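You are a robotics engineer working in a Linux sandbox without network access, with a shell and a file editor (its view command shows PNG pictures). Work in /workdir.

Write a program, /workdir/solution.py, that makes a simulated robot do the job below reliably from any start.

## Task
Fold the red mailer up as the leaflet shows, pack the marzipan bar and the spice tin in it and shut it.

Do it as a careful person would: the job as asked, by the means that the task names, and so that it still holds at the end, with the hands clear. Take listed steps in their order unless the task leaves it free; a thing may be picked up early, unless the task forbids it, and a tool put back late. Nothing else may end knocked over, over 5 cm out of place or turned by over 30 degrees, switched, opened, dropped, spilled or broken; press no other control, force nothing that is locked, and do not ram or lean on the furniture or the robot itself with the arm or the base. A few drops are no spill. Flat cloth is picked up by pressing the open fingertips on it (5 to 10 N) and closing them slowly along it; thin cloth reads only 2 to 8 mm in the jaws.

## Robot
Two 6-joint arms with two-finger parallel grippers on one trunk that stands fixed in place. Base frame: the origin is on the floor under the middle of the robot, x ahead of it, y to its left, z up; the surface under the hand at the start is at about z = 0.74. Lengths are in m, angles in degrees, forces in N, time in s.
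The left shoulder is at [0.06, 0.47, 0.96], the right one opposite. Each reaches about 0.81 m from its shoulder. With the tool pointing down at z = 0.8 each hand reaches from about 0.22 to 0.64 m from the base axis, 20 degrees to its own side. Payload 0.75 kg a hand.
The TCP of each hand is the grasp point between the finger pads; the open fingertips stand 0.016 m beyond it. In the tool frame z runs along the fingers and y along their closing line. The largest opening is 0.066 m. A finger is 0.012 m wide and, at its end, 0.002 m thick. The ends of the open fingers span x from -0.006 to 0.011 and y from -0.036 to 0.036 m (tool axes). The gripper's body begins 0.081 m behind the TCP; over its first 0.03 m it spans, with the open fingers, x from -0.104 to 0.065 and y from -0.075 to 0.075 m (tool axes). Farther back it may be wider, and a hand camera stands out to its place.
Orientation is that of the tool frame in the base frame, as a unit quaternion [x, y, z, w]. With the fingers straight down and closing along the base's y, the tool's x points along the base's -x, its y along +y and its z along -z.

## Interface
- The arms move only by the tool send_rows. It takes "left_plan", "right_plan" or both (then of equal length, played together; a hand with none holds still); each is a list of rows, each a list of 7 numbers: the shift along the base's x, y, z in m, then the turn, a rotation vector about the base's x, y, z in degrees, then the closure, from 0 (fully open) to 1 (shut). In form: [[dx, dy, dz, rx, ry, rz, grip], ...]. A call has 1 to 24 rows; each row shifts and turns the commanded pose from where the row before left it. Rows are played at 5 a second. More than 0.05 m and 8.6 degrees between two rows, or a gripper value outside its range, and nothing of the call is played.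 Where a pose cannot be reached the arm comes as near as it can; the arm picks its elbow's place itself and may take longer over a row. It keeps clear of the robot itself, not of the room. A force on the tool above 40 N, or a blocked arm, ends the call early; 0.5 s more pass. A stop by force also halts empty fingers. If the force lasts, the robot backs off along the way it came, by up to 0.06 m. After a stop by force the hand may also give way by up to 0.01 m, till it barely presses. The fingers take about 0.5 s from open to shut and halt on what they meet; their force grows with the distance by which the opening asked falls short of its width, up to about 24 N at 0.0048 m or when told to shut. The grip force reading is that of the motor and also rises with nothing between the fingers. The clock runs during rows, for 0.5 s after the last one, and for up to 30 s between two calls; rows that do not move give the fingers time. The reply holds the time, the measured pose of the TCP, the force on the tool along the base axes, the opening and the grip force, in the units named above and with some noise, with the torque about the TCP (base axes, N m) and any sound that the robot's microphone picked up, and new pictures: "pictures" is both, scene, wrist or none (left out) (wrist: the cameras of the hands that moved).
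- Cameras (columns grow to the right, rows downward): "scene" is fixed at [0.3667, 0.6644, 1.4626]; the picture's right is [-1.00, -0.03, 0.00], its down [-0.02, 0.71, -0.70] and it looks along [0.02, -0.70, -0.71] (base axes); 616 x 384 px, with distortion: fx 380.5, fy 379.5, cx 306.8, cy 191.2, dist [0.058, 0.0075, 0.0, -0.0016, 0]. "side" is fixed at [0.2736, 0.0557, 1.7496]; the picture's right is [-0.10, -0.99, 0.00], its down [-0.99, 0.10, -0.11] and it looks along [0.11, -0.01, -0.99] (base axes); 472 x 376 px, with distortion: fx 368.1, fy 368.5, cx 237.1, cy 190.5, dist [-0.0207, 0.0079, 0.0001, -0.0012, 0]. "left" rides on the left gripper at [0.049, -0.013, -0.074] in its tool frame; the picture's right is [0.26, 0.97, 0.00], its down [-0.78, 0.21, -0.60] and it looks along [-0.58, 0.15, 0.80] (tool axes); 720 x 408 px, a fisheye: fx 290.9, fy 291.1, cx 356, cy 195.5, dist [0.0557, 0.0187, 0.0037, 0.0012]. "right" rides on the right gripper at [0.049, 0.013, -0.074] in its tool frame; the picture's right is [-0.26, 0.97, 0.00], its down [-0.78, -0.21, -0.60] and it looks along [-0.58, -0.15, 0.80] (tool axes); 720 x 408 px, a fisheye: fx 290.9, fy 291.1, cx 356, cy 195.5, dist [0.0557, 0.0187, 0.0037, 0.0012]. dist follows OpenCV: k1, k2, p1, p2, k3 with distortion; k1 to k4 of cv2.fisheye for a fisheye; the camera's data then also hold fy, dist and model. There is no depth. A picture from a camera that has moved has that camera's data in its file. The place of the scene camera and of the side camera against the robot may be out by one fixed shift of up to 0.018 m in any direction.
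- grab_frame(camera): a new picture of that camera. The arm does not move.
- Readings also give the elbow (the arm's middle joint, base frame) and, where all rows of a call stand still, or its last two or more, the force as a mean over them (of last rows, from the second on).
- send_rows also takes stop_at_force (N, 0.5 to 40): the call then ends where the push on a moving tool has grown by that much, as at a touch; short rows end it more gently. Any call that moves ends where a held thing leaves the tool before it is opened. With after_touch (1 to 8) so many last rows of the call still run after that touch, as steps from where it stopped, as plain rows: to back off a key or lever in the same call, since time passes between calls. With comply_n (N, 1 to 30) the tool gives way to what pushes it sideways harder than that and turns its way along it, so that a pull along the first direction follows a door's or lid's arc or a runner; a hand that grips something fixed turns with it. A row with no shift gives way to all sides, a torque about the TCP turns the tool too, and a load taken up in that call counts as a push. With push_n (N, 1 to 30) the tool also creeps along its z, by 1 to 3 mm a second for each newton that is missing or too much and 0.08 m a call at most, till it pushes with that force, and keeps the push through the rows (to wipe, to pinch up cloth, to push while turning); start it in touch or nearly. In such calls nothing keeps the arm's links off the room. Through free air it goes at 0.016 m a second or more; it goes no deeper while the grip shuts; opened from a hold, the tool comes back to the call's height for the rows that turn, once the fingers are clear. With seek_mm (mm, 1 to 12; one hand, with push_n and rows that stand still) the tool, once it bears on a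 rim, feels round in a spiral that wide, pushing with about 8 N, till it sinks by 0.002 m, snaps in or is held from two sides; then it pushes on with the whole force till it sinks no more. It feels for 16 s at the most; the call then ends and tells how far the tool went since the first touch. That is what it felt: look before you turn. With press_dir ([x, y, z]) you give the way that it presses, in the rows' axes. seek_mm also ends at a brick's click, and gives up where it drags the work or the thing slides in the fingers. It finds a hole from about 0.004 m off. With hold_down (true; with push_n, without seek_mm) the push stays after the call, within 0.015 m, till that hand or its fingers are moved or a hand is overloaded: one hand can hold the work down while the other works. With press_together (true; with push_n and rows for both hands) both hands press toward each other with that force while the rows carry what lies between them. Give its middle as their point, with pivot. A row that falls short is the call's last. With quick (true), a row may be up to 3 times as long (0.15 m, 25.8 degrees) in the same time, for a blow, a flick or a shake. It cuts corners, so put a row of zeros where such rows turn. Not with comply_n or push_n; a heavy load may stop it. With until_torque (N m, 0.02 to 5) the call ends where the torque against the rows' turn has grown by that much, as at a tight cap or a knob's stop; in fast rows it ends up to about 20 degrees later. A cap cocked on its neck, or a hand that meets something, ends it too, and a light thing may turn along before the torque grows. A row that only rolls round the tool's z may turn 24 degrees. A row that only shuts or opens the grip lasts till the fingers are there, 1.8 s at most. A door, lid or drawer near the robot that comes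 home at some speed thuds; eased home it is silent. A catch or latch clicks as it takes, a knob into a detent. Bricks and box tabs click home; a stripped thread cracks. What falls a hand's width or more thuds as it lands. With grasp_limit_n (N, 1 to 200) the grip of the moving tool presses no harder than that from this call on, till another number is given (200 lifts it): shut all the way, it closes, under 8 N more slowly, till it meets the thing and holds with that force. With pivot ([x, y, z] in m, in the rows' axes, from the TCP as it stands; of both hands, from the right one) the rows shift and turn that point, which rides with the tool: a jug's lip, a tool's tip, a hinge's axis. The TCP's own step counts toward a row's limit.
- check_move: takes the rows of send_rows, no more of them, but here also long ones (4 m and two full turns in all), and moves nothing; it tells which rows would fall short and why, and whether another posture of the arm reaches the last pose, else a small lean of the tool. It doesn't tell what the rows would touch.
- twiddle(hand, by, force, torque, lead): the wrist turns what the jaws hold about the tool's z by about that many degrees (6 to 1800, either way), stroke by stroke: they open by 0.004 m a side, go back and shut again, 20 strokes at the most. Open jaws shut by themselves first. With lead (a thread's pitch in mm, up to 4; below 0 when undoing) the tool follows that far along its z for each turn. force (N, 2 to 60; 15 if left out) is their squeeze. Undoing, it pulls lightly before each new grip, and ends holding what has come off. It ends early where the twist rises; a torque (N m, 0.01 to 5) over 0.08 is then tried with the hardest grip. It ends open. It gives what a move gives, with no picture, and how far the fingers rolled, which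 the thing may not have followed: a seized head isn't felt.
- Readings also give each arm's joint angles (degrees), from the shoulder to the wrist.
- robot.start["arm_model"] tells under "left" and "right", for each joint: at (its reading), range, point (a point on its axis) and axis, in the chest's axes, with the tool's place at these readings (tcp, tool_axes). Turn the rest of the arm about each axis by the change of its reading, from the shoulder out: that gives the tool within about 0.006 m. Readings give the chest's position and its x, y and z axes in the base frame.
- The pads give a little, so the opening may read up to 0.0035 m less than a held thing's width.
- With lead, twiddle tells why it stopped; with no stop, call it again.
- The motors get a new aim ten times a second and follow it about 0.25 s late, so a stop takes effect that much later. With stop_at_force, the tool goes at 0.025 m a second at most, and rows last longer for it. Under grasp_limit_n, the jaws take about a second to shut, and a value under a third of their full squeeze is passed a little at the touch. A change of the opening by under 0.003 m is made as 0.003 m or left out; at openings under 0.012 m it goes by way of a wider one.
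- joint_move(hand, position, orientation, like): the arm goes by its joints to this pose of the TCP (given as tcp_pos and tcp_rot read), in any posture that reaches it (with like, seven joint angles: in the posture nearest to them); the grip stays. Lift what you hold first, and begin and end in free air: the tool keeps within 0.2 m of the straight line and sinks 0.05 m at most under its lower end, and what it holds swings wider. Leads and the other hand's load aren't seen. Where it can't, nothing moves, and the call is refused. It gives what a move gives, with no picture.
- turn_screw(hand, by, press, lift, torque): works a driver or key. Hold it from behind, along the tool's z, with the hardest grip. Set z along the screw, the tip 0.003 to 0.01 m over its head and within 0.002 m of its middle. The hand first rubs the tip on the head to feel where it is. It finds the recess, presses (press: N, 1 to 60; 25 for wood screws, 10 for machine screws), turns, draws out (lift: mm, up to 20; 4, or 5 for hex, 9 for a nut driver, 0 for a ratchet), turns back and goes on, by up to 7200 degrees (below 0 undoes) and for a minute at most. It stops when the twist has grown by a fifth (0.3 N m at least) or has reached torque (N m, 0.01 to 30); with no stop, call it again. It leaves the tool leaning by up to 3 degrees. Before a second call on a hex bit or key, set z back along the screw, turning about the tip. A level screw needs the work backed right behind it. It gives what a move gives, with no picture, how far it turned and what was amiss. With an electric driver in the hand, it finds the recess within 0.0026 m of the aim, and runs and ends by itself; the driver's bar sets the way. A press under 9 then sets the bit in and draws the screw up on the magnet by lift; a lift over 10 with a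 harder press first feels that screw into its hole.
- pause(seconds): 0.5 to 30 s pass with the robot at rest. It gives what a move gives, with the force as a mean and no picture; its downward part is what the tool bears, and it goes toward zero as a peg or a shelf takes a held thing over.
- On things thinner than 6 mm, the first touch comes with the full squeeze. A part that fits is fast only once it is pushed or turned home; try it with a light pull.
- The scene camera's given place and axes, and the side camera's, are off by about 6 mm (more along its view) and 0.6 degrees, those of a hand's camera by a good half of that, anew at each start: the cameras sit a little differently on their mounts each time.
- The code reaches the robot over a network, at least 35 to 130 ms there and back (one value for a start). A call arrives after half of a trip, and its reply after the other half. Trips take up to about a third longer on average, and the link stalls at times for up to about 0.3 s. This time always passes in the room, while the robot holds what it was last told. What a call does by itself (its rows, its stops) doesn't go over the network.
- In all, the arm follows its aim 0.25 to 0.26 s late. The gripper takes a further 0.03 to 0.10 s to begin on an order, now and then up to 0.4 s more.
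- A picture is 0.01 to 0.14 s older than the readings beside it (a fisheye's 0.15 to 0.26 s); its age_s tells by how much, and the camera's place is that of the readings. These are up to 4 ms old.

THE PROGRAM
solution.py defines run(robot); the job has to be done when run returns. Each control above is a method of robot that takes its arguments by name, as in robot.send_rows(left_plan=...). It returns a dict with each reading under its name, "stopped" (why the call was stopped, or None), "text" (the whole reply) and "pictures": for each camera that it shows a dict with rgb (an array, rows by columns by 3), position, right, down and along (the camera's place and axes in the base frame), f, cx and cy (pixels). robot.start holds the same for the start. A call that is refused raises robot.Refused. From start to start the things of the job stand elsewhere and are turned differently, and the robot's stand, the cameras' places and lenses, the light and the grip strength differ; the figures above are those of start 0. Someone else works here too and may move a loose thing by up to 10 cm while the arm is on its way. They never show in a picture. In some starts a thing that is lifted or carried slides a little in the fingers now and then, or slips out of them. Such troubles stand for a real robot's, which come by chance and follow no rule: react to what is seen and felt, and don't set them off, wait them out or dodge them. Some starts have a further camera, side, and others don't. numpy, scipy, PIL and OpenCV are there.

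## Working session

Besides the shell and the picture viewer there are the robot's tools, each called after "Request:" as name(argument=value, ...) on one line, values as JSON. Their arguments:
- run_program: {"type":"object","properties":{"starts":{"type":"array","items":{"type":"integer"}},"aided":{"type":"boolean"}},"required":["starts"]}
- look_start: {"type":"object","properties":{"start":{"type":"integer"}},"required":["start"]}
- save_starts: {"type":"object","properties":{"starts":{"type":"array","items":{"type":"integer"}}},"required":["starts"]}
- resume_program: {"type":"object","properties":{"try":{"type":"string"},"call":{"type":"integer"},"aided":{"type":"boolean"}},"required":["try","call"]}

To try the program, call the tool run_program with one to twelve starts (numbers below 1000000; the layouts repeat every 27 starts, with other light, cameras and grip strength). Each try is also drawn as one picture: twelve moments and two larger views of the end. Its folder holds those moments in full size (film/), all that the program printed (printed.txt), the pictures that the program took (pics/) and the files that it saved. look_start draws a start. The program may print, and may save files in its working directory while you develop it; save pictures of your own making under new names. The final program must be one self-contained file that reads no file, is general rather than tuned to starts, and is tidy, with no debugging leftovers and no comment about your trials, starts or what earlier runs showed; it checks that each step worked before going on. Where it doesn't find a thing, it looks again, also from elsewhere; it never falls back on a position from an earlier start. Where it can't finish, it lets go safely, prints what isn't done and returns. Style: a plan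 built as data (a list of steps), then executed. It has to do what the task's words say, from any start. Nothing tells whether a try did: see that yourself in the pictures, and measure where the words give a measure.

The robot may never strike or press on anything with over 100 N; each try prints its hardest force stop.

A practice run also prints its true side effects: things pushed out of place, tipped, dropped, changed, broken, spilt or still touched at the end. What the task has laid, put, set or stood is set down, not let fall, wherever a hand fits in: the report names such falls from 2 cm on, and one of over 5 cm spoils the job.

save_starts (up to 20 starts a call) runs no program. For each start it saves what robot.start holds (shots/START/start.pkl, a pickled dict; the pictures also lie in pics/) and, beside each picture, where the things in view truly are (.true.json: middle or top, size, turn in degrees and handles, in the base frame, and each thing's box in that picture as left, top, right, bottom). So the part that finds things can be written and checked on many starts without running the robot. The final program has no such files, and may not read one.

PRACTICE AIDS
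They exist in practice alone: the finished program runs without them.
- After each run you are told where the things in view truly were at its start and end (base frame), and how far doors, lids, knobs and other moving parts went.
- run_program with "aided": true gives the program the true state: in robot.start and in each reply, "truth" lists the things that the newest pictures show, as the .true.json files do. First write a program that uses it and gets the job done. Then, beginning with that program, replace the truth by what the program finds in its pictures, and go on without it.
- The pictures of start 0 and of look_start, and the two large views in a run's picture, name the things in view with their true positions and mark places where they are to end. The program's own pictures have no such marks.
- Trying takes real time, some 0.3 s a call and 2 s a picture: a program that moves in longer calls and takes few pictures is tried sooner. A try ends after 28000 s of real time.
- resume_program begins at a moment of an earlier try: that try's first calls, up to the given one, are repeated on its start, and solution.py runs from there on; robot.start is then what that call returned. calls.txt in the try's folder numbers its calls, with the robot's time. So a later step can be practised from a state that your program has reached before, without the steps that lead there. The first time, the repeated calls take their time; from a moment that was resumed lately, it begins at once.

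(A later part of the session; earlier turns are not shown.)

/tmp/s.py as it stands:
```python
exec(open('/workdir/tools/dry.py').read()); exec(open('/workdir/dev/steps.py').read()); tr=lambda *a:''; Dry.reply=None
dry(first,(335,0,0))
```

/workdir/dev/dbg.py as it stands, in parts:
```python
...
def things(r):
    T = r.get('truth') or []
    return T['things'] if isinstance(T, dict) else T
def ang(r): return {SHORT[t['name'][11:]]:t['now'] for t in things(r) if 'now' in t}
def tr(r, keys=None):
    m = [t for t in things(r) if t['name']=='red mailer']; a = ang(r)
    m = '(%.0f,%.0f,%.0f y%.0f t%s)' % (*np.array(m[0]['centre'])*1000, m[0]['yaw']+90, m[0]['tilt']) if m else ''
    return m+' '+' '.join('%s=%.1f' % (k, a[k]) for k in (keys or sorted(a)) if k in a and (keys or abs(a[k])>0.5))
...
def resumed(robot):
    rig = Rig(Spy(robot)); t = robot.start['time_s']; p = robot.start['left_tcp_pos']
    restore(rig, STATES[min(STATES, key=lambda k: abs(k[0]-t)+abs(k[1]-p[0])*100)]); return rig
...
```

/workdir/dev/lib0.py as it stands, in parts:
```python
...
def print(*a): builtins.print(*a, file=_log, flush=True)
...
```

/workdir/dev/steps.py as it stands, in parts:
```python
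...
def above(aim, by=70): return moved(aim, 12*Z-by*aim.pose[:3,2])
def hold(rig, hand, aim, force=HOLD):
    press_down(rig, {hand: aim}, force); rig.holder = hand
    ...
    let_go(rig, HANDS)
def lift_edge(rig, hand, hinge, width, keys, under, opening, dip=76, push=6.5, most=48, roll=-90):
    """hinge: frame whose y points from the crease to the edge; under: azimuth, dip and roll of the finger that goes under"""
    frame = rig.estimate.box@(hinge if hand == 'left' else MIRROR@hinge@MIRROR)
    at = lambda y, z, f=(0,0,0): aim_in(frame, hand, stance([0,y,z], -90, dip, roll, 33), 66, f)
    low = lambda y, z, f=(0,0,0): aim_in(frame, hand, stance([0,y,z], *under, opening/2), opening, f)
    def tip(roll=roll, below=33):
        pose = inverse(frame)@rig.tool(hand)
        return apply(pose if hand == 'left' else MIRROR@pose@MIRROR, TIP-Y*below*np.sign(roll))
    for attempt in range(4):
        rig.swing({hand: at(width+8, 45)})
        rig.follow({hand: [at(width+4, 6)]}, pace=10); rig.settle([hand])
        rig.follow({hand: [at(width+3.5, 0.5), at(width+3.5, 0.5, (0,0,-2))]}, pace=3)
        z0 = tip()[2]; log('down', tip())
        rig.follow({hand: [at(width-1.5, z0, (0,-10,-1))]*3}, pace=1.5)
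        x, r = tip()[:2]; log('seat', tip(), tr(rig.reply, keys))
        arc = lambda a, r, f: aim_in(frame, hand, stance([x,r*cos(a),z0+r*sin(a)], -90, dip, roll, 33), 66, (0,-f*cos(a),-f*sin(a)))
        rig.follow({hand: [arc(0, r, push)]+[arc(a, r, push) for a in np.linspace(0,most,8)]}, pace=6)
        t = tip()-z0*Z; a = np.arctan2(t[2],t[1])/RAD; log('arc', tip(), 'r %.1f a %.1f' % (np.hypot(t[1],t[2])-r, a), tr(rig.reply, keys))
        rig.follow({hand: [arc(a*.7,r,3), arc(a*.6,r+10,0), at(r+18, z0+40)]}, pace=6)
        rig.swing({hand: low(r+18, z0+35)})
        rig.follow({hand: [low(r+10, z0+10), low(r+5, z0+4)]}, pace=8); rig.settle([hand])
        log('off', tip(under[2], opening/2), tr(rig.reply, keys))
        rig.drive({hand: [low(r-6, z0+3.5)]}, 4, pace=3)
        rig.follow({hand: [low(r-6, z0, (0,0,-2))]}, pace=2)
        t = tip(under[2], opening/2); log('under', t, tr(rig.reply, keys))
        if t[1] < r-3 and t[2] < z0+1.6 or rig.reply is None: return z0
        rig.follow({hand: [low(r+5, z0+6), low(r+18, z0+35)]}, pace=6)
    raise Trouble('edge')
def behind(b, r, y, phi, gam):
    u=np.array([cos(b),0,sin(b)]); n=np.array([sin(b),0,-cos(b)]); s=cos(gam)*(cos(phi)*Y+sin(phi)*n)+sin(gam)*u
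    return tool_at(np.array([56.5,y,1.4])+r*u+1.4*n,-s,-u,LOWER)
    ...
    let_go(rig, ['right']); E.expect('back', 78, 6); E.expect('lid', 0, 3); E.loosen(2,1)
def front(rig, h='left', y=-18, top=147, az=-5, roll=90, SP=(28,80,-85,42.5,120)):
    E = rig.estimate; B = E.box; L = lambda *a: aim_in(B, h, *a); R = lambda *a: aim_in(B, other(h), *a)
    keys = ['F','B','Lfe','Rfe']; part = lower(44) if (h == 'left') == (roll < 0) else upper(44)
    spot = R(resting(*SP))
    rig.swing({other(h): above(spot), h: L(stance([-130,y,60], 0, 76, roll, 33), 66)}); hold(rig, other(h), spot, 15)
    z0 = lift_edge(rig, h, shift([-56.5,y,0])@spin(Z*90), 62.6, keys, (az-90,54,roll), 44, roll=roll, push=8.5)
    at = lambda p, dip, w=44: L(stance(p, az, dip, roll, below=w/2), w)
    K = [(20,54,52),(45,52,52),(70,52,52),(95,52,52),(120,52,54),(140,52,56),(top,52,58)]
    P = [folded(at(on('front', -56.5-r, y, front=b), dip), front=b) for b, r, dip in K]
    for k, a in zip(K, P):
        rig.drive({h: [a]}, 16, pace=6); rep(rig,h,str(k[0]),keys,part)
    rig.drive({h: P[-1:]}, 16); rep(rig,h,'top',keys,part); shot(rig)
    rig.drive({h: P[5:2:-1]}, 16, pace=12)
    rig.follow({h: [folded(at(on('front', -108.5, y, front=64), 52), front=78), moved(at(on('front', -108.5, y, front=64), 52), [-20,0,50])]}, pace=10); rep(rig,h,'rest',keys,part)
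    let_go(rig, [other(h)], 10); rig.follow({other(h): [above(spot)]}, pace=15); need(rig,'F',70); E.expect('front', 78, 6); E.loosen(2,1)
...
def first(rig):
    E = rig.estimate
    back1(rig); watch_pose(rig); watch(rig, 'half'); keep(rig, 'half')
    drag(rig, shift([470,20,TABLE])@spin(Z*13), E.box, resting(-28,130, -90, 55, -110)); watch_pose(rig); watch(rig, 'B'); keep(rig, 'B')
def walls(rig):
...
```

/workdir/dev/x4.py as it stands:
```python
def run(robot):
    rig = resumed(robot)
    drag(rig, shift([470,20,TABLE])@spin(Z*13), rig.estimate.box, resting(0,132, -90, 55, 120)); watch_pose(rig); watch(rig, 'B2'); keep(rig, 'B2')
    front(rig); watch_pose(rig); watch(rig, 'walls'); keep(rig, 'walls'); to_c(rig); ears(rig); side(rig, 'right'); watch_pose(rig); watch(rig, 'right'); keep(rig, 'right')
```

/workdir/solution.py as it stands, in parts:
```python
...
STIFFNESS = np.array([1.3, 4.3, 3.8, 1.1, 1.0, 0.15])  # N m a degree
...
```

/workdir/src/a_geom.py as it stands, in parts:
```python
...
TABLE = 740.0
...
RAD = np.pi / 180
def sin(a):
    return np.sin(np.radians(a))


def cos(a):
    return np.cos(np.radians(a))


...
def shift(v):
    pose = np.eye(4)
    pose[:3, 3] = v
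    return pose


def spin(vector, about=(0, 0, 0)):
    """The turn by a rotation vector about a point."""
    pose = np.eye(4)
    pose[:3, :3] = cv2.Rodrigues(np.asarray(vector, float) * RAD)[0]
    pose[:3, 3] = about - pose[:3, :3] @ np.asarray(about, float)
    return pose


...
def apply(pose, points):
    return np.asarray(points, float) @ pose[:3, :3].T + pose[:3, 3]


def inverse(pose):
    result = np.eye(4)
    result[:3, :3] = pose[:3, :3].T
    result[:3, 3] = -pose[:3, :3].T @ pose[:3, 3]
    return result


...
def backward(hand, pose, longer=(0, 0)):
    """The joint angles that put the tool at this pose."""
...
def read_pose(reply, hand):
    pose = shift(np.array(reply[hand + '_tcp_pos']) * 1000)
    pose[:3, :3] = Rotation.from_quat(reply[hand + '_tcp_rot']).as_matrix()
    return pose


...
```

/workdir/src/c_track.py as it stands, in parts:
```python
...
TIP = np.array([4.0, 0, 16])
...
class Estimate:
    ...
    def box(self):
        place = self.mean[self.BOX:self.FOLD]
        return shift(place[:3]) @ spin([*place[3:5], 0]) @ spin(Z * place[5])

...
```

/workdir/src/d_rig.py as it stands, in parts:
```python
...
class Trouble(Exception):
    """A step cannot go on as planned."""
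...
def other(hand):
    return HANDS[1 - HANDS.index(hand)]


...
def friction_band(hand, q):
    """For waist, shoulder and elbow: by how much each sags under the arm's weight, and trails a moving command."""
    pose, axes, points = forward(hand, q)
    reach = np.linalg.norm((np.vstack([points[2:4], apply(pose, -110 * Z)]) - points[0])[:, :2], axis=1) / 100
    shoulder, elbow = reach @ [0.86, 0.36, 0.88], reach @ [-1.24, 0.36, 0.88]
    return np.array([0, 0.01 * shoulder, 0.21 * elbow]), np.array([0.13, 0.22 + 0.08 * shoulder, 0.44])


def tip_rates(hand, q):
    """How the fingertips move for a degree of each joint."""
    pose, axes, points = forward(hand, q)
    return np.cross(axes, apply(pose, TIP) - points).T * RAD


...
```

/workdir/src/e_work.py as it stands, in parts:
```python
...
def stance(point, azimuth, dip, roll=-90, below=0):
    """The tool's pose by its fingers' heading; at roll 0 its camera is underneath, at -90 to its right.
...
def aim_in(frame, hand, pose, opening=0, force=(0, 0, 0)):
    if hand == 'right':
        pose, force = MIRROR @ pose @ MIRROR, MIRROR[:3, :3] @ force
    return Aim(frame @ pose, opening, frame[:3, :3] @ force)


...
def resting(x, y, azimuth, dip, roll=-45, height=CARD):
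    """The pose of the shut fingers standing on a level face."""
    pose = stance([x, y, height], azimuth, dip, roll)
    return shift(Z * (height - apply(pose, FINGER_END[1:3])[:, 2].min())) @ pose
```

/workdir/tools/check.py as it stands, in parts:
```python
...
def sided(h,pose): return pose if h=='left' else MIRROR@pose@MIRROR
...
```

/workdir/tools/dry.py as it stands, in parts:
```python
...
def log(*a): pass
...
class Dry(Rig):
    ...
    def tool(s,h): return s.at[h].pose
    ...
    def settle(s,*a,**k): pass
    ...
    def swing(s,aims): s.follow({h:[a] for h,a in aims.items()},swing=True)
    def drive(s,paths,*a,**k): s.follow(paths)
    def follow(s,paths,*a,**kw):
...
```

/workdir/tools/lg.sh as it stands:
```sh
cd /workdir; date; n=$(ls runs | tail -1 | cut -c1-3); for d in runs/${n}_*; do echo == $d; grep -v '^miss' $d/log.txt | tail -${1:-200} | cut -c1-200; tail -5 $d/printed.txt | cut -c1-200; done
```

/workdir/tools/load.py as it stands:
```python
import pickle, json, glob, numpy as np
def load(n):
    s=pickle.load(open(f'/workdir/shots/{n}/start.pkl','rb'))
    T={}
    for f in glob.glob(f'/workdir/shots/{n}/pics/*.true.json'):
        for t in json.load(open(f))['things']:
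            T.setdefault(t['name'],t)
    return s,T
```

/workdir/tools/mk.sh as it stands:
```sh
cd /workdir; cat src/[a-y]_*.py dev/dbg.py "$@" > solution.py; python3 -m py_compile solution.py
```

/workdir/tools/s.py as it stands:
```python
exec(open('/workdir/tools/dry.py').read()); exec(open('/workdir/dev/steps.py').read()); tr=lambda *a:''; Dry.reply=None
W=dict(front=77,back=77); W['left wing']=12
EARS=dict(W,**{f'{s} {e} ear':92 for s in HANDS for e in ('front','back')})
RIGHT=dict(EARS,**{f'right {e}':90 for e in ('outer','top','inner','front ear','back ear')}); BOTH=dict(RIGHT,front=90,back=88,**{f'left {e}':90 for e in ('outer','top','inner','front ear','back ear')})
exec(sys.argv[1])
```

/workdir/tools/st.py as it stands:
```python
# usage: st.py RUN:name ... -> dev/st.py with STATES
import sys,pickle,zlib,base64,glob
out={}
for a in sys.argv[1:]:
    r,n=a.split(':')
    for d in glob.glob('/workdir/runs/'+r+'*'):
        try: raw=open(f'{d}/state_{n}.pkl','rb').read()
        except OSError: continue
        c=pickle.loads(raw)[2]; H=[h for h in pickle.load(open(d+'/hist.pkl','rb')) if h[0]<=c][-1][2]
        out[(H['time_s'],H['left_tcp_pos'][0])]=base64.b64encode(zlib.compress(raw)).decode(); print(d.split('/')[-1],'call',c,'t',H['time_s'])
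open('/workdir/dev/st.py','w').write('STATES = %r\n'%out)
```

```bash
cd /workdir && cat > dev/x5.py <<'E'
def true_box(rig):
    E = rig.estimate; m = [t for t in things(rig.reply) if t['name']=='red mailer'][0]
    return np.array([m['centre'][0]*1000, m['centre'][1]*1000, m['yaw']+90])
def trial(rig, h='right', y=-56, roll=90, variants=((76,8,0),(76,11,0),(76,14,0),(76,11,4),(82,11,0),(70,11,0))):
    E = rig.estimate
    spot = aim_in(E.box, other(h), resting(20,-y,-82,45,-102))
    rig.swing({other(h): above(spot)}); t0 = true_box(rig); e0 = E.mean[[E.BOX,E.BOX+1,E.BOX+5]].copy()
    hold(rig, other(h), spot, 17)
    for dip, push, down in variants:
        E.mean[[E.BOX,E.BOX+1,E.BOX+5]] = e0+true_box(rig)-t0
        frame = E.box@sided(h, shift([-56.5,y,0])@spin(Z*90)); width = 62.6
        at = lambda y, z, f=(0,0,0), x=0: aim_in(frame, h, stance([x,y,z], -90, dip, roll, 15), 30, f)
        tip = lambda: apply(sided(h, inverse(frame)@rig.tool(h)), TIP-Y*15*np.sign(roll))
        rig.swing({h: at(width+8, 30)}); rig.follow({h: [at(width+4, 6)]}, pace=10); rig.settle([h])
        rig.follow({h: [at(width+2.5, 0.5), at(width+2.5, 0.5, (0,0,-1.5))]}, pace=3); z0 = tip()[2]
        rig.follow({h: [at(width, z0, (0,-push,0))]*3}, pace=1.5)
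        if down: rig.follow({h: [at(width, z0, (0,-push,-down))]*2}, pace=1.5)
        x, r = tip()[:2]; log('VAR', dip, push, down, 'z0 %.1f' % z0, 'seat', tip(), np.round(rig.reply[h+'_ft_force']), tr(rig.reply, ['F']))
        out = []
        for a in (1, 3, 6, 10, 16, 24):
            rig.follow({h: [at(r*cos(a), z0+r*sin(a), (0,-push*cos(a),-push*sin(a)), x)]}, pace=4)
            t = tip(); out.append('(%.1f %.1f %.1f F%.1f)' % (t[0]-x, np.hypot(t[1], t[2]-z0)-r, t[2]-z0, ang(rig.reply or {}).get('F', -99)))
            if np.hypot(t[1], t[2]-z0)-r < -8: break
        log('   ', *out)
        rig.follow({h: [at(r+3, z0+28), at(r+10, z0+35)]}, pace=6); log('    rest', tr(rig.reply, ['F']))
        if ang(rig.reply or {}).get('F', 0) > 0.5:
            rig.follow({h: [at(r-10, 25), at(r-10, 3), at(r-10, 3, (0,0,-8)), at(r-10, 25)]}, pace=6)
def run(robot): trial(resumed(robot))
E
python3 tools/s.py "exec(open('dev/x5.py').read()); true_box=lambda r: np.zeros(3); ang=lambda r:{}; Dry.reply={'right_ft_force':0}; dry(lambda r: trial(r,variants=((76,8,0),(82,8,0),(70,8,0))),(465,3,14),dict(back=77))"; python3 tools/st.py 021:back; bash tools/mk.sh dev/st.py dev/steps.py dev/x5.py
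```

```text
hands:/ -7..5 13-15 25-35
021_start5 call 114 t 186.2
```

Request:
resume_program(try="021_start5", call=114, aided=true)

```text
start 5: the program ran to its end; ended at 286 s after 82 calls; force stops 0; side effects: gift mailer is still touched; picture: runs/026_start5/film.png
truly, at the start (base frame, m): red mailer middle [0.318, -0.026, 0.741], turned -97.0 degrees; marzipan bar middle [0.429, 0.366, 0.749], turned -18.0 degrees; red mailer inside top [0.322, -0.026, 0.743], turned -97.0 degrees; spice tin middle [0.493, -0.297, 0.749], turned 163.0 degrees; red mailer left wall top middle [0.337, 0.138, 0.741], turned to 0.0 degrees (shut 90.0, open 0.0); red mailer left outer wall middle [0.333, 0.103, 0.741], turned to -0.0 degrees (shut 90.0, open 0.0); red mailer left inner wall middle [0.341, 0.172, 0.741], turned to 0.0 degrees (shut 90.0, open 0.0); red mailer left front ear middle [0.246, 0.104, 0.741], turned to -0.0 degrees (shut 90.0, open 0.0); red mailer left back ear middle [0.418, 0.083, 0.741], turned to 0.0 degrees (shut 90.0, open 0.0); red mailer front wall middle [0.231, -0.015, 0.741], turned to 0.0 degrees (shut 90.0, open 0.0); red mailer back wall middle [0.405, -0.036, 0.741], turned to -0.0 degrees (shut 90.0, open 0.0); red mailer left lid wing middle [0.504, 0.063, 0.741], turned to 0.0 degrees (shut 90.0, open 0.0); red mailer right outer wall middle [0.302, -0.155, 0.741], turned to -0.0 degrees (shut 90.0, open 0.0); red mailer right wall top middle [0.298, -0.189, 0.741], turned to 0.0 degrees (shut 90.0, open 0.0); red mailer right inner wall middle [0.294, -0.223, 0.741], turned to 0.0 degrees (shut 90.0, open 0.0); red mailer right back ear middle [0.389, -0.155, 0.741], turned to 0.0 degrees (shut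 90.0, open 0.0)
truly, at the end (base frame, m): red mailer middle [0.466, 0.003, 0.741], turned -77.0 degrees; marzipan bar middle [0.429, 0.366, 0.749], turned -18.0 degrees; red mailer inside top [0.47, 0.004, 0.743], turned -77.0 degrees; spice tin middle [0.493, -0.297, 0.749], turned 163.0 degrees; red mailer left outer wall middle [0.436, 0.129, 0.741], turned to 0.0 degrees (shut 90.0, open 0.0); red mailer left back ear middle [0.501, 0.134, 0.771], turned to -4.5 degrees (shut 90.0, open 0.0); red mailer back wall middle [0.527, 0.017, 0.772], turned to 77.8 degrees (shut 90.0, open 0.0); red mailer front wall middle [0.38, -0.017, 0.742], turned to -0.0 degrees (shut 90.0, open 0.0); red mailer left front ear middle [0.354, 0.099, 0.742], turned to 0.0 degrees (shut 90.0, open 0.0); red mailer left wall top middle [0.428, 0.163, 0.742], turned to 0.3 degrees (shut 90.0, open 0.0); red mailer left lid wing middle [0.514, 0.127, 0.858], turned to 14.3 degrees (shut 90.0, open 0.0); red mailer left inner wall middle [0.42, 0.197, 0.742], turned to -0.0 degrees (shut 90.0, open 0.0); red mailer lid middle [0.545, 0.022, 0.857], turned to -0.0 degrees (shut 90.0, open 0.0); red mailer right front ear middle [0.409, -0.134, 0.742], turned to 0.1 degrees (shut 90.0, open 0.0); red mailer right back ear middle [0.556, -0.099, 0.771], turned to -4.5 degrees (shut 90.0, open 0.0); red mailer right outer wall middle [0.496, -0.124, 0.742], turned to 0.3 degrees (shut 90.0, open 0.0)
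truly, parts that move: red mailer left wall top turns from 90 (shut) to 0 (open) degrees: 0 at the start, 0 to 0.4 on the way, 0.3 at the end; red mailer left outer wall turns from 90 (shut) to 0 (open) degrees: -0 at the start, -0 to -0 on the way, 0 at the end; red mailer left inner wall turns from 90 (shut) to 0 (open) degrees: 0 at the start, 0 to 0 on the way, -0 at the end; red mailer left front ear turns from 90 (shut) to 0 (open) degrees: -0 at the start, -0 to -0 on the way, 0 at the end; red mailer left back ear turns from 90 (shut) to 0 (open) degrees: 0 at the start, -4.6 to 0 on the way, -4.5 at the end; red mailer front wall turns from 90 (shut) to 0 (open) degrees: 0 at the start, 0 to 11.7 on the way, -0 at the end; red mailer back wall turns from 90 (shut) to 0 (open) degrees: -0 at the start, -0 to 78.5 on the way, 77.8 at the end; red mailer left lid wing turns from 90 (shut) to 0 (open) degrees: 0 at the start, 0 to 14.4 on the way, 14.3 at the end
```

```bash
cd /workdir && bash tools/lg.sh
```

```text
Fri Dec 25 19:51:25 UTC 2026
== runs/026_start5
VAR 76 8 0 z0 -0.2 seat [2.7 60.5 -0.1] [-19.0 -22.0 5.0] (465,3,741 y14 t0) F=-0.0
    (-0.0 0.2 0.3 F-0.0) (0.0 0.2 0.6 F0.3) (0.0 0.2 2.3 F1.9) (0.0 0.4 4.7 F3.7) (0.1 0.7 9.4 F8.3) (18.6 -21.1 23.9 F-0.0)
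    rest (465,3,741 y14 t0) F=-0.0
VAR 76 11 0 z0 -1.1 seat [1.3 60.4 0.1] [-20.0 -22.0 6.0] (465,3,741 y14 t0) F=-0.0
    (-0.2 -0.0 1.2 F-0.0) (0.0 -0.2 2.4 F1.3) (-0.2 -0.2 2.7 F1.5) (-0.4 0.1 4.8 F3.4) (-0.5 0.1 8.3 F6.2) (-0.6 0.9 14.0 F11.7)
    rest (465,3,741 y14 t0) F=-0.0
VAR 76 14 0 z0 -1.0 seat [1.1 59.7 0.3] [-21.0 -19.0 6.0] (465,3,741 y14 t0) F=-0.0
    (0.0 -0.1 1.3 F-0.0) (-0.4 -0.5 1.4 F0.0) (-0.5 -0.5 1.6 F0.3) (-0.9 0.2 2.4 F1.0) (-0.8 0.4 5.5 F3.7) (-1.0 0.6 10.2 F8.0)
    rest (465,3,741 y14 t0) F=-0.0
VAR 76 11 4 z0 -0.3 seat [0.3 59.3 1.9] [-16.0 -14.0 9.0] (465,3,741 y14 t0) F=-0.0
    (0.2 -0.2 2.3 F-0.0) (0.1 -0.1 3.5 F1.1) (0.1 -0.2 3.9 F1.5) (0.2 0.2 4.7 F1.9) (0.1 0.5 10.1 F6.9) (0.0 0.6 13.5 F10.1)
    rest (465,3,741 y14 t0) F=-0.0
VAR 82 11 0 z0 -0.1 seat [2.3 59.5 0.0] [-22.0 -25.0 6.0] (465,3,741 y14 t0) F=-0.0
    (-0.1 -0.2 0.2 F-0.0) (-0.0 -0.2 0.5 F0.1) (0.1 -0.2 0.9 F0.5) (-0.2 -0.2 1.9 F1.6) (-0.2 0.2 6.8 F6.0) (-0.2 0.4 11.8 F10.5)
    rest (466,3,741 y14 t0) F=0.0
VAR 70 11 0 z0 -0.5 seat [2.1 60.1 0.5] [-16.0 -13.0 5.0] (466,3,741 y13 t0) F=0.1
    (-0.3 -0.1 2.4 F1.0) (-0.4 -0.1 2.7 F1.3) (-0.3 -0.1 3.0 F1.5) (-0.4 0.1 5.1 F3.4) (-0.4 0.7 8.8 F7.0) (22.5 -22.9 25.0 F-0.0)
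    rest (466,3,741 y13 t0) F=-0.0
```

```bash
cd /workdir && cat > tools/f.py <<'E'
# f.py RUN hand a b yaw keys: contact force from the joints' deflections
import pickle,sys,glob
exec(open('/workdir/tools/env.py').read())
d=sorted(glob.glob('/workdir/runs/'+sys.argv[1]+'*'))[-1]; h=sys.argv[2]; a,b,yaw=int(sys.argv[3]),int(sys.argv[4]),float(sys.argv[5]); keys=sys.argv[6].split(',')
import os; os.chdir('/tmp'); exec(open('/workdir/dev/dbg.py').read()); R=spin(Z*-yaw)[:3,:3]
for n,c,r in pickle.load(open(d+'/hist.pkl','rb')):
    if a<=n<=b:
        q=backward(h,read_pose(r,h)); cmd=backward(h,c[h][0]); sag,trail=friction_band(h,q); dq=cmd-q; dq[:3]+=sag
        band=np.r_[trail,0.16,0.2,0.09]*STIFFNESS; J=tip_rates(h,q).T/RAD/1000; tau=dq*STIFFNESS
        f=np.linalg.lstsq(J/band[:,None],tau/band,rcond=None)[0]
        print(n,'z%.1f'%(r[h+'_tcp_pos'][2]*1000-740),'cmdF',R@c[h][2],'est',R@f,'res/band',(tau-J@f)/band,'q',q[1:3],tr(r,keys).split(') ')[-1])
E
python3 tools/f.py 026 right 119 146 14 F
```

```text
119 z22.4 cmdF [0.0 0.0 0.0] est [1.4 0.8 9.0] res/band [1.1 2.0 1.4 -7.2 -2.0 13.8] q [63.2 54.6] F=0.0
120 z25.1 cmdF [0.0 0.0 0.0] est [-1.1 -1.7 16.6] res/band [1.0 0.8 2.2 -6.9 -2.1 13.5] q [63.1 54.3] F=0.0
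121 z26.3 cmdF [0.0 0.0 0.0] est [0.3 -0.4 8.5] res/band [1.0 -0.2 3.3 -6.7 -2.0 12.0] q [62.9 54.4] F=0.0
122 z19.8 cmdF [-0.0 -0.0 -1.5] est [-0.8 -1.4 11.4] res/band [1.2 2.3 1.4 -7.3 -1.7 12.1] q [63.8 54.1] F=0.0
123 z19.9 cmdF [8.0 -0.0 -0.0] est [5.4 -2.1 13.1] res/band [0.9 2.5 0.5 -8.2 -2.8 19.5] q [64.0 53.8] F=-0.0
124 z20.1 cmdF [8.0 -0.0 -0.1] est [5.8 -2.8 11.0] res/band [0.8 0.0 2.3 -7.2 -2.8 17.6] q [63.8 54.0] F=-0.0
125 z20.4 cmdF [8.0 -0.0 -0.4] est [4.5 -4.1 14.3] res/band [0.9 0.3 2.3 -7.7 -2.9 18.0] q [63.8 54.1] F=0.3
126 z22.1 cmdF [8.0 -0.0 -0.8] est [5.5 -3.1 18.7] res/band [1.0 0.7 2.3 -6.9 -2.1 13.0] q [63.8 53.7] F=1.9
127 z24.4 cmdF [7.9 -0.0 -1.4] est [4.6 -4.0 20.3] res/band [1.0 0.9 2.0 -6.2 -1.8 11.1] q [63.5 53.7] F=3.7
128 z29.1 cmdF [7.7 -0.0 -2.2] est [3.6 -5.2 22.6] res/band [0.9 1.3 1.4 -5.0 -1.2 7.6] q [63.0 53.7] F=8.3
129 z43.7 cmdF [7.3 -0.0 -3.3] est [-3.3 -2.0 24.6] res/band [1.8 1.9 3.6 -9.0 -1.8 11.0] q [62.4 52.0] F=-0.0
130 z53.9 cmdF [0.0 0.0 0.0] est [-0.7 0.3 10.8] res/band [1.4 -0.1 4.0 -8.8 -2.8 16.7] q [59.7 55.1] F=-0.0
131 z50.0 cmdF [0.0 0.0 0.0] est [0.6 1.4 7.1] res/band [1.8 1.6 3.6 -10.2 -2.6 16.6] q [60.0 55.2] F=-0.0
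132 z25.4 cmdF [0.0 0.0 0.0] est [0.0 -0.5 12.3] res/band [1.2 2.4 1.3 -8.1 -2.2 15.4] q [62.9 54.6] F=-0.0
133 z27.0 cmdF [0.0 0.0 0.0] est [-0.6 -0.9 11.8] res/band [1.3 2.2 1.8 -8.6 -2.4 16.0] q [63.0 54.2] F=-0.0
134 z24.8 cmdF [0.0 0.0 0.0] est [-1.1 -0.5 13.6] res/band [1.4 0.3 3.8 -8.9 -2.6 15.6] q [63.0 54.6] F=-0.0
135 z28.5 cmdF [0.0 0.0 0.0] est [-2.6 -1.9 18.8] res/band [1.2 1.3 2.3 -8.4 -2.6 16.7] q [62.7 54.5] F=-0.0
136 z18.9 cmdF [-0.0 -0.0 -1.5] est [-0.8 -1.2 11.7] res/band [1.2 2.1 1.5 -8.0 -2.3 15.4] q [63.9 54.1] F=-0.0
137 z20.2 cmdF [11.0 -0.0 -0.0] est [8.2 -2.4 12.3] res/band [0.8 2.3 0.4 -7.9 -2.9 19.8] q [64.0 53.7] F=-0.0
138 z20.2 cmdF [11.0 -0.0 -0.2] est [7.9 -3.4 14.3] res/band [0.9 2.5 0.3 -7.7 -2.7 18.3] q [64.0 53.6] F=-0.0
139 z21.4 cmdF [11.0 -0.0 -0.6] est [8.4 -2.8 17.2] res/band [0.9 0.8 1.8 -7.8 -3.0 18.8] q [64.0 53.3] F=1.3
140 z21.7 cmdF [10.9 -0.0 -1.1] est [7.4 -3.8 18.3] res/band [0.8 0.6 1.9 -7.3 -2.7 17.3] q [64.0 53.2] F=1.5
141 z23.7 cmdF [10.8 -0.0 -1.9] est [8.9 -2.6 15.1] res/band [0.8 0.0 2.4 -6.2 -2.2 13.4] q [64.0 52.8] F=3.4
142 z27.2 cmdF [10.6 -0.0 -3.0] est [6.8 -4.7 18.2] res/band [0.7 0.4 1.6 -4.8 -1.6 9.7] q [63.6 52.9] F=6.2
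143 z32.8 cmdF [10.0 -0.0 -4.5] est [7.1 -4.4 14.5] res/band [0.4 -0.0 1.1 -4.0 -1.8 11.2] q [63.4 52.2] F=11.7
144 z55.2 cmdF [0.0 0.0 0.0] est [0.9 1.6 7.0] res/band [1.5 -0.6 4.6 -8.3 -2.4 14.0] q [59.8 54.6] F=-0.0
145 z51.8 cmdF [0.0 0.0 0.0] est [2.5 3.3 2.7] res/band [1.8 1.1 4.0 -9.6 -2.4 14.9] q [60.0 54.9] F=-0.0
146 z26.7 cmdF [0.0 0.0 0.0] est [0.2 -0.2 12.6] res/band [1.4 2.5 1.6 -9.2 -2.6 17.6] q [62.8 54.5] F=-0.0
```

```bash
cd /workdir && python3 tools/f.py 025 left 127 140 16 F | cut -c1-150; python3 - <<'E'
import pickle,glob
for f in ('runs/021_start5/state_back.pkl','runs/015_start24/state_A.pkl','runs/015_start24/state_cal.pkl','runs/015_start5/state_cal.pkl'):
    try: print(pickle.load(open(f,'rb'))[0]['bias'])
    except Exception as e: print(e)
E
```

```text
127 z25.9 cmdF [0.0 0.0 0.0] est [-5.0 15.5 46.4] res/band [0.1 8.8 -7.0 -0.2 0.6 -0.2] q [81.5 16.7] F=0.0
128 z49.5 cmdF [0.0 0.0 0.0] est [-1.9 4.9 22.8] res/band [-1.0 3.8 0.6 4.4 -0.3 -6.0] q [81.6 12.1] F=0.0
129 z25.0 cmdF [0.0 0.0 0.0] est [-4.6 11.8 39.0] res/band [-0.5 8.5 -4.7 2.2 0.3 -3.1] q [81.8 16.3] F=0.0
130 z26.4 cmdF [0.0 0.0 0.0] est [-5.9 16.4 47.3] res/band [0.1 9.6 -7.9 -0.6 0.7 0.6] q [81.6 16.6] F=0.0
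131 z22.6 cmdF [-0.0 -0.0 -2.0] est [-5.5 16.8 48.1] res/band [0.2 10.3 -8.5 -1.1 0.8 2.5] q [81.8 16.7] F=0.0
132 z23.0 cmdF [5.0 -0.1 -1.0] est [-1.3 19.2 49.1] res/band [0.7 10.9 -11.2 -2.2 0.8 -0.4] q [82.1 16.2] F=-0.0
133 z25.7 cmdF [5.0 -0.1 -0.0] est [0.2 12.4 38.1] res/band [0.0 6.8 -5.4 0.1 0.4 -1.1] q [82.1 15.5] F=2.4
134 z26.0 cmdF [5.0 -0.1 -0.1] est [0.2 12.7 38.4] res/band [0.1 6.8 -5.4 0.0 0.4 -0.9] q [82.1 15.6] F=2.7
135 z25.6 cmdF [5.0 -0.1 -0.2] est [-0.8 15.7 44.0] res/band [0.2 7.6 -6.5 -0.5 0.5 0.0] q [81.8 16.3] F=2.4
136 z26.8 cmdF [5.0 -0.1 -0.2] est [-0.3 14.2 41.2] res/band [0.2 7.2 -6.2 -0.5 0.5 -0.2] q [81.8 16.1] F=3.6
137 z27.3 cmdF [5.0 -0.1 -0.4] est [-0.6 14.9 42.1] res/band [0.2 7.3 -6.4 -0.7 0.5 0.2] q [81.7 16.2] F=3.9
138 z28.3 cmdF [5.0 -0.0 -0.5] est [-0.7 15.4 41.9] res/band [0.3 7.3 -6.7 -0.6 0.5 -1.1] q [81.5 16.3] F=4.6
139 z36.5 cmdF [4.9 -0.0 -0.7] est [-6.9 15.7 45.9] res/band [0.2 8.1 -7.1 -0.1 0.4 -2.5] q [81.1 15.8] F=0.8
140 z53.5 cmdF [0.0 0.0 0.0] est [-4.2 10.8 28.1] res/band [-0.0 4.6 -3.4 0.8 0.1 -2.9] q [79.2 16.1] F=0.8
{'left': array([-0.06300162,  0.17643558, -0.32267319]), 'right': array([-0.03244891,  0.28841023, -0.2850079 ])}
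{'left': array([-0.01471748,  0.23908072, -0.10512397]), 'right': array([ 0.0065499 ,  0.32911284, -0.21441963])}
{'left': array([-0.02461398,  0.19324003, -0.09742857]), 'right': array([-0.00712068,  0.2174071 , -0.13671754])}
{'left': array([ 0.00964663,  0.3572327 , -0.0966293 ]), 'right': array([ 0.00519377,  0.17535509, -0.11367786])}
```

```bash
cd /workdir && python3 - <<'E'
s=open('dev/x5.py').read()
s=s.replace("((76,8,0),(76,11,0),(76,14,0),(76,11,4),(82,11,0),(70,11,0))","((78,13,0),(78,16,0),(78,10,0))")
s=s.replace("for a in (1, 3, 6, 10, 16, 24):","for a in (2, 6, 11, 16, 22, 29, 36):")
s=s.replace("rig.follow({h: [at(r*cos(a), z0+r*sin(a), (0,-push*cos(a),-push*sin(a)), x)]}, pace=4)","rig.drive({h: [at(r*cos(a), z0+r*sin(a), push*np.array([0,-cos(a),-sin(a)])+min(4,a*0.4)*np.array([0,-sin(a),cos(a)]), x)]}, 7, pace=4)")
s=s.replace("(t[0]-x, np.hypot(t[1], t[2]-z0)-r, t[2]-z0, ang(rig.reply or {}).get('F', -99)))","(t[0]-x, np.hypot(t[1], t[2]-z0)-r, t[2]-z0, ang(rig.reply or {}).get('F', -99))+str(np.round(frame[:3,:3].T@rig.load[h]).astype(int)))")
s=s.replace("at(r+3, z0+28), at(r+10, z0+35)","at(r+3, z0+38), at(r+10, z0+40)").replace("at(r-10, 25), at(r-10, 3)","at(r-10, 40), at(r-10, 3)")
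open('dev/x5.py','w').write(s)
E
bash tools/mk.sh dev/st.py dev/steps.py dev/x5.py
```

```text
(no output)
```

Request:
resume_program(try="021_start5", call=114, aided=true)

```text
start 5: the program crashed; ended at 230 s after 27 calls; force stops 1, the hardest at 40 N; side effects: gift mailer is still touched; picture: runs/027_start5/film.png
truly, at the start (base frame, m): red mailer middle [0.318, -0.026, 0.741], turned -97.0 degrees; marzipan bar middle [0.429, 0.366, 0.749], turned -18.0 degrees; red mailer inside top [0.322, -0.026, 0.743], turned -97.0 degrees; spice tin middle [0.493, -0.297, 0.749], turned 163.0 degrees; red mailer left wall top middle [0.337, 0.138, 0.741], turned to 0.0 degrees (shut 90.0, open 0.0); red mailer left outer wall middle [0.333, 0.103, 0.741], turned to -0.0 degrees (shut 90.0, open 0.0); red mailer left inner wall middle [0.341, 0.172, 0.741], turned to 0.0 degrees (shut 90.0, open 0.0); red mailer left front ear middle [0.246, 0.104, 0.741], turned to -0.0 degrees (shut 90.0, open 0.0); red mailer left back ear middle [0.418, 0.083, 0.741], turned to 0.0 degrees (shut 90.0, open 0.0); red mailer front wall middle [0.231, -0.015, 0.741], turned to 0.0 degrees (shut 90.0, open 0.0); red mailer back wall middle [0.405, -0.036, 0.741], turned to -0.0 degrees (shut 90.0, open 0.0); red mailer left lid wing middle [0.504, 0.063, 0.741], turned to 0.0 degrees (shut 90.0, open 0.0); red mailer right outer wall middle [0.302, -0.155, 0.741], turned to -0.0 degrees (shut 90.0, open 0.0); red mailer right wall top middle [0.298, -0.189, 0.741], turned to 0.0 degrees (shut 90.0, open 0.0); red mailer right inner wall middle [0.294, -0.223, 0.741], turned to 0.0 degrees (shut 90.0, open 0.0); red mailer right back ear middle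 [0.389, -0.155, 0.741], turned to 0.0 degrees (shut 90.0, open 0.0)
truly, at the end (base frame, m): red mailer middle [0.466, 0.004, 0.742], turned -77.0 degrees; marzipan bar middle [0.429, 0.366, 0.749], turned -18.0 degrees; red mailer inside top [0.47, 0.005, 0.743], turned -77.0 degrees; spice tin middle [0.493, -0.297, 0.749], turned 163.0 degrees; red mailer front wall middle [0.381, -0.016, 0.746], turned to 8.7 degrees (shut 90.0, open 0.0); red mailer left outer wall middle [0.436, 0.13, 0.742], turned to -0.0 degrees (shut 90.0, open 0.0); red mailer left back ear middle [0.502, 0.135, 0.771], turned to -4.6 degrees (shut 90.0, open 0.0); red mailer left front ear middle [0.354, 0.101, 0.746], turned to 0.0 degrees (shut 90.0, open 0.0); red mailer back wall middle [0.528, 0.018, 0.773], turned to 77.3 degrees (shut 90.0, open 0.0); red mailer left wall top middle [0.428, 0.164, 0.742], turned to 0.4 degrees (shut 90.0, open 0.0); red mailer left lid wing middle [0.516, 0.128, 0.858], turned to 14.4 degrees (shut 90.0, open 0.0); red mailer left inner wall middle [0.42, 0.197, 0.742], turned to -0.0 degrees (shut 90.0, open 0.0); red mailer lid middle [0.546, 0.023, 0.857], turned to -0.0 degrees (shut 90.0, open 0.0); red mailer right front ear middle [0.41, -0.133, 0.746], turned to 0.1 degrees (shut 90.0, open 0.0); red mailer right back ear middle [0.557, -0.098, 0.77], turned to -4.6 degrees (shut 90.0, open 0.0); red mailer right outer wall middle [0.496, -0.123, 0.742], turned to 0.3 degrees (shut 90.0, open 0.0)
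truly, parts that move: red mailer left wall top turns from 90 (shut) to 0 (open) degrees: 0 at the start, 0 to 0.4 on the way, 0.4 at the end; red mailer left outer wall turns from 90 (shut) to 0 (open) degrees: -0 at the start, -0 to -0 on the way, -0 at the end; red mailer left inner wall turns from 90 (shut) to 0 (open) degrees: 0 at the start, 0 to 0 on the way, -0 at the end; red mailer left front ear turns from 90 (shut) to 0 (open) degrees: -0 at the start, -0 to -0 on the way, 0 at the end; red mailer left back ear turns from 90 (shut) to 0 (open) degrees: 0 at the start, -4.6 to 0 on the way, -4.6 at the end; red mailer front wall turns from 90 (shut) to 0 (open) degrees: 0 at the start, 0 to 14.5 on the way, 8.7 at the end; red mailer back wall turns from 90 (shut) to 0 (open) degrees: -0 at the start, -0 to 78.5 on the way, 77.3 at the end; red mailer left lid wing turns from 90 (shut) to 0 (open) degrees: 0 at the start, 0 to 14.4 on the way, 14.4 at the end
Traceback (most recent call last):
  File "solution.py", line 926, in run
    def run(robot): trial(resumed(robot))
                    ~~~~~^^^^^^^^^^^^^^^^
  File "solution.py", line 919, in trial
    rig.drive({h: [at(r*cos(a), z0+r*sin(a), push*np.array([0,-cos(a),-sin(a)])+min(4,a*0.4)*np.array([0,-sin(a),cos(a)]), x)]}, 7, pace=4)
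    ~~~~~~~~~^^^^^^^^^^^^^^^^^^^^^^^^^^^^^^^^^^^^^^^^^^^^^^^^^^^^^^^^^^^^^^^^^^^^^^^^^^^^^^^^^^^^^^^^^^^^^^^^^^^^^^^^^^^^^^^^^^^^^^^^^^^^^^
  File "solution.py", line 589, in drive
    self.send({hand: own[first:first + rows] for hand, own in stations.items()})
    ~~~~~~~~~^^^^^^^^^^^^^^^^^^^^^^^^^^^^^^^^^^^^^^^^^^^^^^^^^^^^^^^^^^^^^^^^^^^
  File "solution.py", line 560, in send
    raise Trouble(f"a move was stopped ({self.reply['stopped']})")
<run_path>.Trouble: a move was stopped (stopped in row 2 (right hand): the force on the tool passed its limit at 40 N (the readings are from after the stop); the commanded pose is now the measured one)
```

```bash
cd /workdir && bash tools/lg.sh | cut -c1-260; grep '^   ' runs/027*/log.txt | cut -c190-300
```

```text
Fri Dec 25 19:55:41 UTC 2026
== runs/027_start5
VAR 78 13 0 z0 -0.6 seat [0.9 60.2 -0.2] [-24.0 -24.0 6.0] (466,3,741 y14 t0) F=-0.0
    (-0.3 -0.2 1.2 F0.7)[1 0 1] (-0.6 -0.1 2.5 F1.8)[3 0 5] (-0.5 -0.1 6.7 F5.5)[3 -1 6] (-0.5 -0.2 7.7 F6.4)[3 0 6] (-0.6 0.2 12.7 F11.0)[3 0 6] (-0.9 -0.1 16.6 F14.5)[3 1 6] (3.8 -5.5 41.5 F8.8)[-1 
    rest (465,3,741 y14 t0) F=8.8
VAR 78 16 0 z0 0.5 seat [2.5 57.8 2.8] [-22.0 -18.0 6.0] (465,3,741 y14 t0) F=8.0
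   TEXT stops so far: 1, the hardest at 40 N
   TEXT stopped in row 2 (right hand): the force on the tool passed its limit at 40 N (the readings are from after the stop); the commanded pose is now the measured one
    self.send({hand: own[first:first + rows] for hand, own in stations.items()})
    ~~~~~~~~~^^^^^^^^^^^^^^^^^^^^^^^^^^^^^^^^^^^^^^^^^^^^^^^^^^^^^^^^^^^^^^^^^^^
  File "solution.py", line 560, in send
    raise Trouble(f"a move was stopped ({self.reply['stopped']})")
<run_path>.Trouble: a move was stopped (stopped in row 2 (right hand): the force on the tool passed its limit at 40 N (the readings are from after the stop); the commanded pose is now the measured one
5 F8.8)[-1 -1 1]
```

```bash
cd /workdir && cat > tools/q.py <<'E'
import pickle,sys,glob
exec(open('/workdir/tools/env.py').read())
d=sorted(glob.glob('/workdir/runs/'+sys.argv[1]+'*'))[-1]; h=sys.argv[2]; a,b=int(sys.argv[3]),int(sys.argv[4]); keys=sys.argv[5].split(',')
import os; os.chdir('/tmp'); exec(open('/workdir/dev/dbg.py').read()); np.set_printoptions(formatter={'float':lambda v:'%.2f'%v})
for n,c,r in pickle.load(open(d+'/hist.pkl','rb')):
    if a<=n<=b:
        q=backward(h,read_pose(r,h)); cmd=backward(h,c[h][0])
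        print(n,'z%.1f'%(r[h+'_tcp_pos'][2]*1000-740),'cmd-q',cmd-q,'goal-q',(c[h][1]-q)[:5],'tr',c[h][3].astype(int),np.round(r[h+'_ft_force']).astype(int),tr(r,keys).split(') ')[-1])
print(q); print(tip_rates(h,q).T)
E
python3 tools/q.py 027 right 119 133 F
```

```text
119 z22.3 cmd-q [0.20 0.72 -1.42 -1.53 -0.64 1.27] goal-q [0.46 -0.32 0.10 -1.53 -0.64] tr [-1  1 -1] [ -7 -13   4] F=0.0
120 z27.8 cmd-q [0.18 -1.22 -0.80 -1.40 -0.64 1.15] goal-q [0.43 -0.30 1.11 -1.40 -0.64] tr [-1 -1 -1] [-1 -2 -6] F=0.0
121 z25.1 cmd-q [0.26 -1.24 -0.15 -1.70 -0.63 1.41] goal-q [0.49 -0.26 0.53 -1.70 -0.63] tr [-1 -1  1] [ 8 15 -6] F=0.0
122 z25.3 cmd-q [0.24 -1.24 -1.13 -1.41 -0.56 1.41] goal-q [0.48 -0.23 0.49 -1.41 -0.56] tr [-1 -1 -1] [ 2  2 -7] F=0.0
123 z19.2 cmd-q [0.11 0.78 -0.98 -1.46 -0.34 1.18] goal-q [0.35 -0.32 0.53 -1.49 -0.39] tr [-1  1 -1] [-2 -4  4] F=0.0
124 z19.7 cmd-q [-3.79 0.35 -1.99 -2.93 -1.82 0.91] goal-q [0.63 -0.12 0.42 -1.29 -0.16] tr [-1  1 -1] [-24 -24   6] F=-0.0
125 z20.5 cmd-q [-4.04 -1.66 -2.22 -2.90 -1.64 0.92] goal-q [0.37 -0.16 0.22 -1.25 0.04] tr [-1 -1 -1] [-17  -9  -5] F=0.7
126 z21.8 cmd-q [-4.28 -2.23 -2.17 -3.17 -1.47 1.10] goal-q [0.38 -0.53 0.37 -1.41 0.17] tr [-1 -1 -1] [-14  -5  -8] F=1.8
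127 z25.8 cmd-q [-5.00 -3.00 -1.94 -3.42 -1.75 0.97] goal-q [0.32 -0.84 0.79 -1.34 -0.31] tr [-1 -1 -1] [-13   2 -12] F=5.5
128 z26.8 cmd-q [-5.27 -3.29 -2.18 -3.40 -1.10 0.66] goal-q [0.23 -1.13 0.52 -1.25 0.22] tr [-1 -1 -1] [-10   8 -15] F=6.4
129 z31.7 cmd-q [-5.42 -3.32 -1.80 -3.48 -1.63 0.49] goal-q [0.13 -1.35 0.80 -1.33 -0.31] tr [-1 -1 -1] [ -9   6 -15] F=11.0
130 z35.5 cmd-q [-5.70 -3.24 -2.00 -3.31 -1.37 0.41] goal-q [-0.09 -1.48 0.49 -1.15 -0.05] tr [-1 -1 -1] [-12   5 -13] F=14.5
131 z60.9 cmd-q [-4.38 -1.67 -0.91 -2.57 -1.56 0.96] goal-q [1.31 -0.13 1.46 -0.40 -0.24] tr [-1 -1 -1] [-2  5 -6] F=8.8
132 z56.3 cmd-q [0.59 -1.52 -0.15 -1.47 -0.59 1.47] goal-q [0.57 -0.52 0.61 -1.47 -0.59] tr [ 1 -1  1] [ 9 18 -5] F=8.8
133 z42.7 cmd-q [0.22 -1.76 -0.46 -1.43 -0.97 1.07] goal-q [0.46 -0.73 1.19 -1.43 -0.97] tr [-1 -1 -1] [ 1  1 -8] F=7.1
[61.36 64.59 47.38 -5.68 58.76 -38.00]
[[-8.81 5.23 0.00]
 [-1.62 -2.96 -10.24]
 [-2.72 -4.97 -5.42]
 [-2.90 1.43 -0.34]
 [-1.62 -3.36 -0.54]
 [-0.07 -0.01 -0.01]]
```

```bash
cd /workdir && python3 - <<'E'
s=open('dev/steps.py').read()
a=s.index("def lift_edge"); b=s.index("def behind")
s=s[:a]+'''def lift_edge(rig, hand, hinge, width, keys, under, opening, dip=76, push=6.5, lift=3, most=45, roll=-90, aside=0):
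    """hinge: frame whose y points from the crease to the edge; under: azimuth, dip and roll of the finger that goes under"""
    frame = rig.estimate.box@sided(hand, hinge)
    at = lambda y, z, f=(0,0,0), x=0: aim_in(frame, hand, stance([x,y,z], -90, dip, roll, 15), 30, f)
    low = lambda y, z, f=(0,0,0): aim_in(frame, hand, stance([aside,y,z], *under, opening/2), opening, f)
    tip = lambda roll=roll, below=15: apply(sided(hand, inverse(frame)@rig.tool(hand)), TIP-Y*below*np.sign(roll))
    for attempt in range(3):
        rig.swing({hand: at(width+8, 45)})
        rig.follow({hand: [at(width+4, 6)]}, pace=10); rig.settle([hand])
        rig.follow({hand: [at(width+3, 0.5), at(width+3, 0.5, (0,0,-1.5))]}, pace=3)
        z0 = tip()[2]; log('down', tip())
        rig.follow({hand: [at(width-1, z0, (0,-push,0))]*3}, pace=1.5)
        x, r = tip()[:2]; log('seat', tip(), tr(rig.reply, keys))
        arc = lambda a, r, f, up=0: at(r*cos(a), z0+r*sin(a), apply(spin(X*a), [0,-f,up]), x)
        out = []
        for a in np.array([0.06,0.18,0.35,0.55,0.77,1])*most:
            rig.drive({hand: [arc(a, r, push, lift*min(1, a/7))]}, lift, pace=4, rows=5)
            t = tip()-z0*Z; reached = np.arctan2(t[2],t[1])/RAD
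            out.append('(%.1f %.1f a%.1f %s)' % (t[0]-x, np.hypot(t[1],t[2])-r, reached, tr(rig.reply, keys[:1]).split('=')[-1]))
            if np.hypot(t[1],t[2]) < r-6: break
        log('arc', *out)
        rig.follow({hand: [arc(a*.7,r,3), arc(a*.6,r+10,0), at(r+18, z0+40)]}, pace=6)
        rig.swing({hand: low(r+18, z0+35)})
        rig.follow({hand: [low(r+10, z0+10), low(r+5, z0+4)]}, pace=8); rig.settle([hand])
        log('off', tip(under[2], opening/2), tr(rig.reply, keys))
        rig.drive({hand: [low(r-6, z0+3.5)]}, 4, pace=3)
        rig.follow({hand: [low(r-6, z0, (0,0,-2))]}, pace=2)
        t = tip(under[2], opening/2); log('under', t, tr(rig.reply, keys))
        if t[1] < r-3 and t[2] < z0+1.6 or rig.reply is None: return z0
        rig.follow({hand: [low(r+5, z0+6), low(r+18, z0+35)]}, pace=6)
    raise Trouble('edge')
'''+s[b:]
s=s.replace("roll=90, SP=(28,80,-85,42.5,120)):","roll=90, SP=(28,76,-85,42.5,120), first=-68):")
s=s.replace("stance([-130,y,60], 0, 76, roll, 33), 66)}); hold(rig, other(h), spot, 15)","stance([-130,first,60], 0, 76, roll, 15), 30)}); hold(rig, other(h), spot, 17)")
s=s.replace("shift([-56.5,y,0])@spin(Z*90), 62.6, keys, (az-90,54,roll), 44, roll=roll, push=8.5)","shift([-56.5,first,0])@spin(Z*90), 62.6, keys, (az-90,54,roll), 44, roll=roll, push=13, lift=8, most=36, aside=y-first)")
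s=s.replace("shift([470,20,TABLE])@spin(Z*13)","shift([468,75,TABLE])@spin(Z*13)")
open('dev/steps.py','w').write(s)
E
sed -i 's/\[470,20,TABLE\]/[468,75,TABLE]/' dev/x4.py
python3 tools/s.py "
b=(468,75,13); dry(back2,b,dict(back=48)); print(' front'); dry(front,b,dict(back=77)); print(' front2'); dry(lambda r: front(r,SP=(26,76,-80,44,-102)),b,dict(back=77)); print('drag');dry(lambda r: drag(r, shift([468,75,TABLE])@spin(Z*13), r.estimate.box, resting(0,132, -90, 55, 120)),(465,3,14),dict(back=77)); dry(watch_pose,b,W); print('c'); dry(to_c,b,W)"
```

```text
l:fing/lid 0..0 11/54 19/54-29
l:fing/Lwi -1..-1 11/54 19/54-29
l:base/Lwi 2..2 11/54 19/54-29
r:rail/platform 9..9 22-44
r:rail/tuck -1..-1 35/151-36/151
 front
r:eye/Rwi -1..0 2-44
r:shoulder 77..78 2-44
hands:/ -4..4 13-16 35/140-38/140
l:fing/front -1..-1 31/45
 front2
r:shoulder 75..76 2-44
l:fing/front -1..-1 31/45
drag
r:eye/Rwi -1..-0 11-15
r:eye/lid 3..3 12-15
c
l:fing/Lfrea -1..-1 11-15
l:base/Lfrea -1..3 11-15
l:fing/front -1..-1 12-15
```

```bash
cd /workdir && sed -i 's/SP=(28,76,-85,42.5,120), first/SP=(26,76,-80,44,-102), first/' dev/steps.py && bash tools/mk.sh dev/st.py dev/steps.py dev/x4.py
```

```text
(no output)
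```

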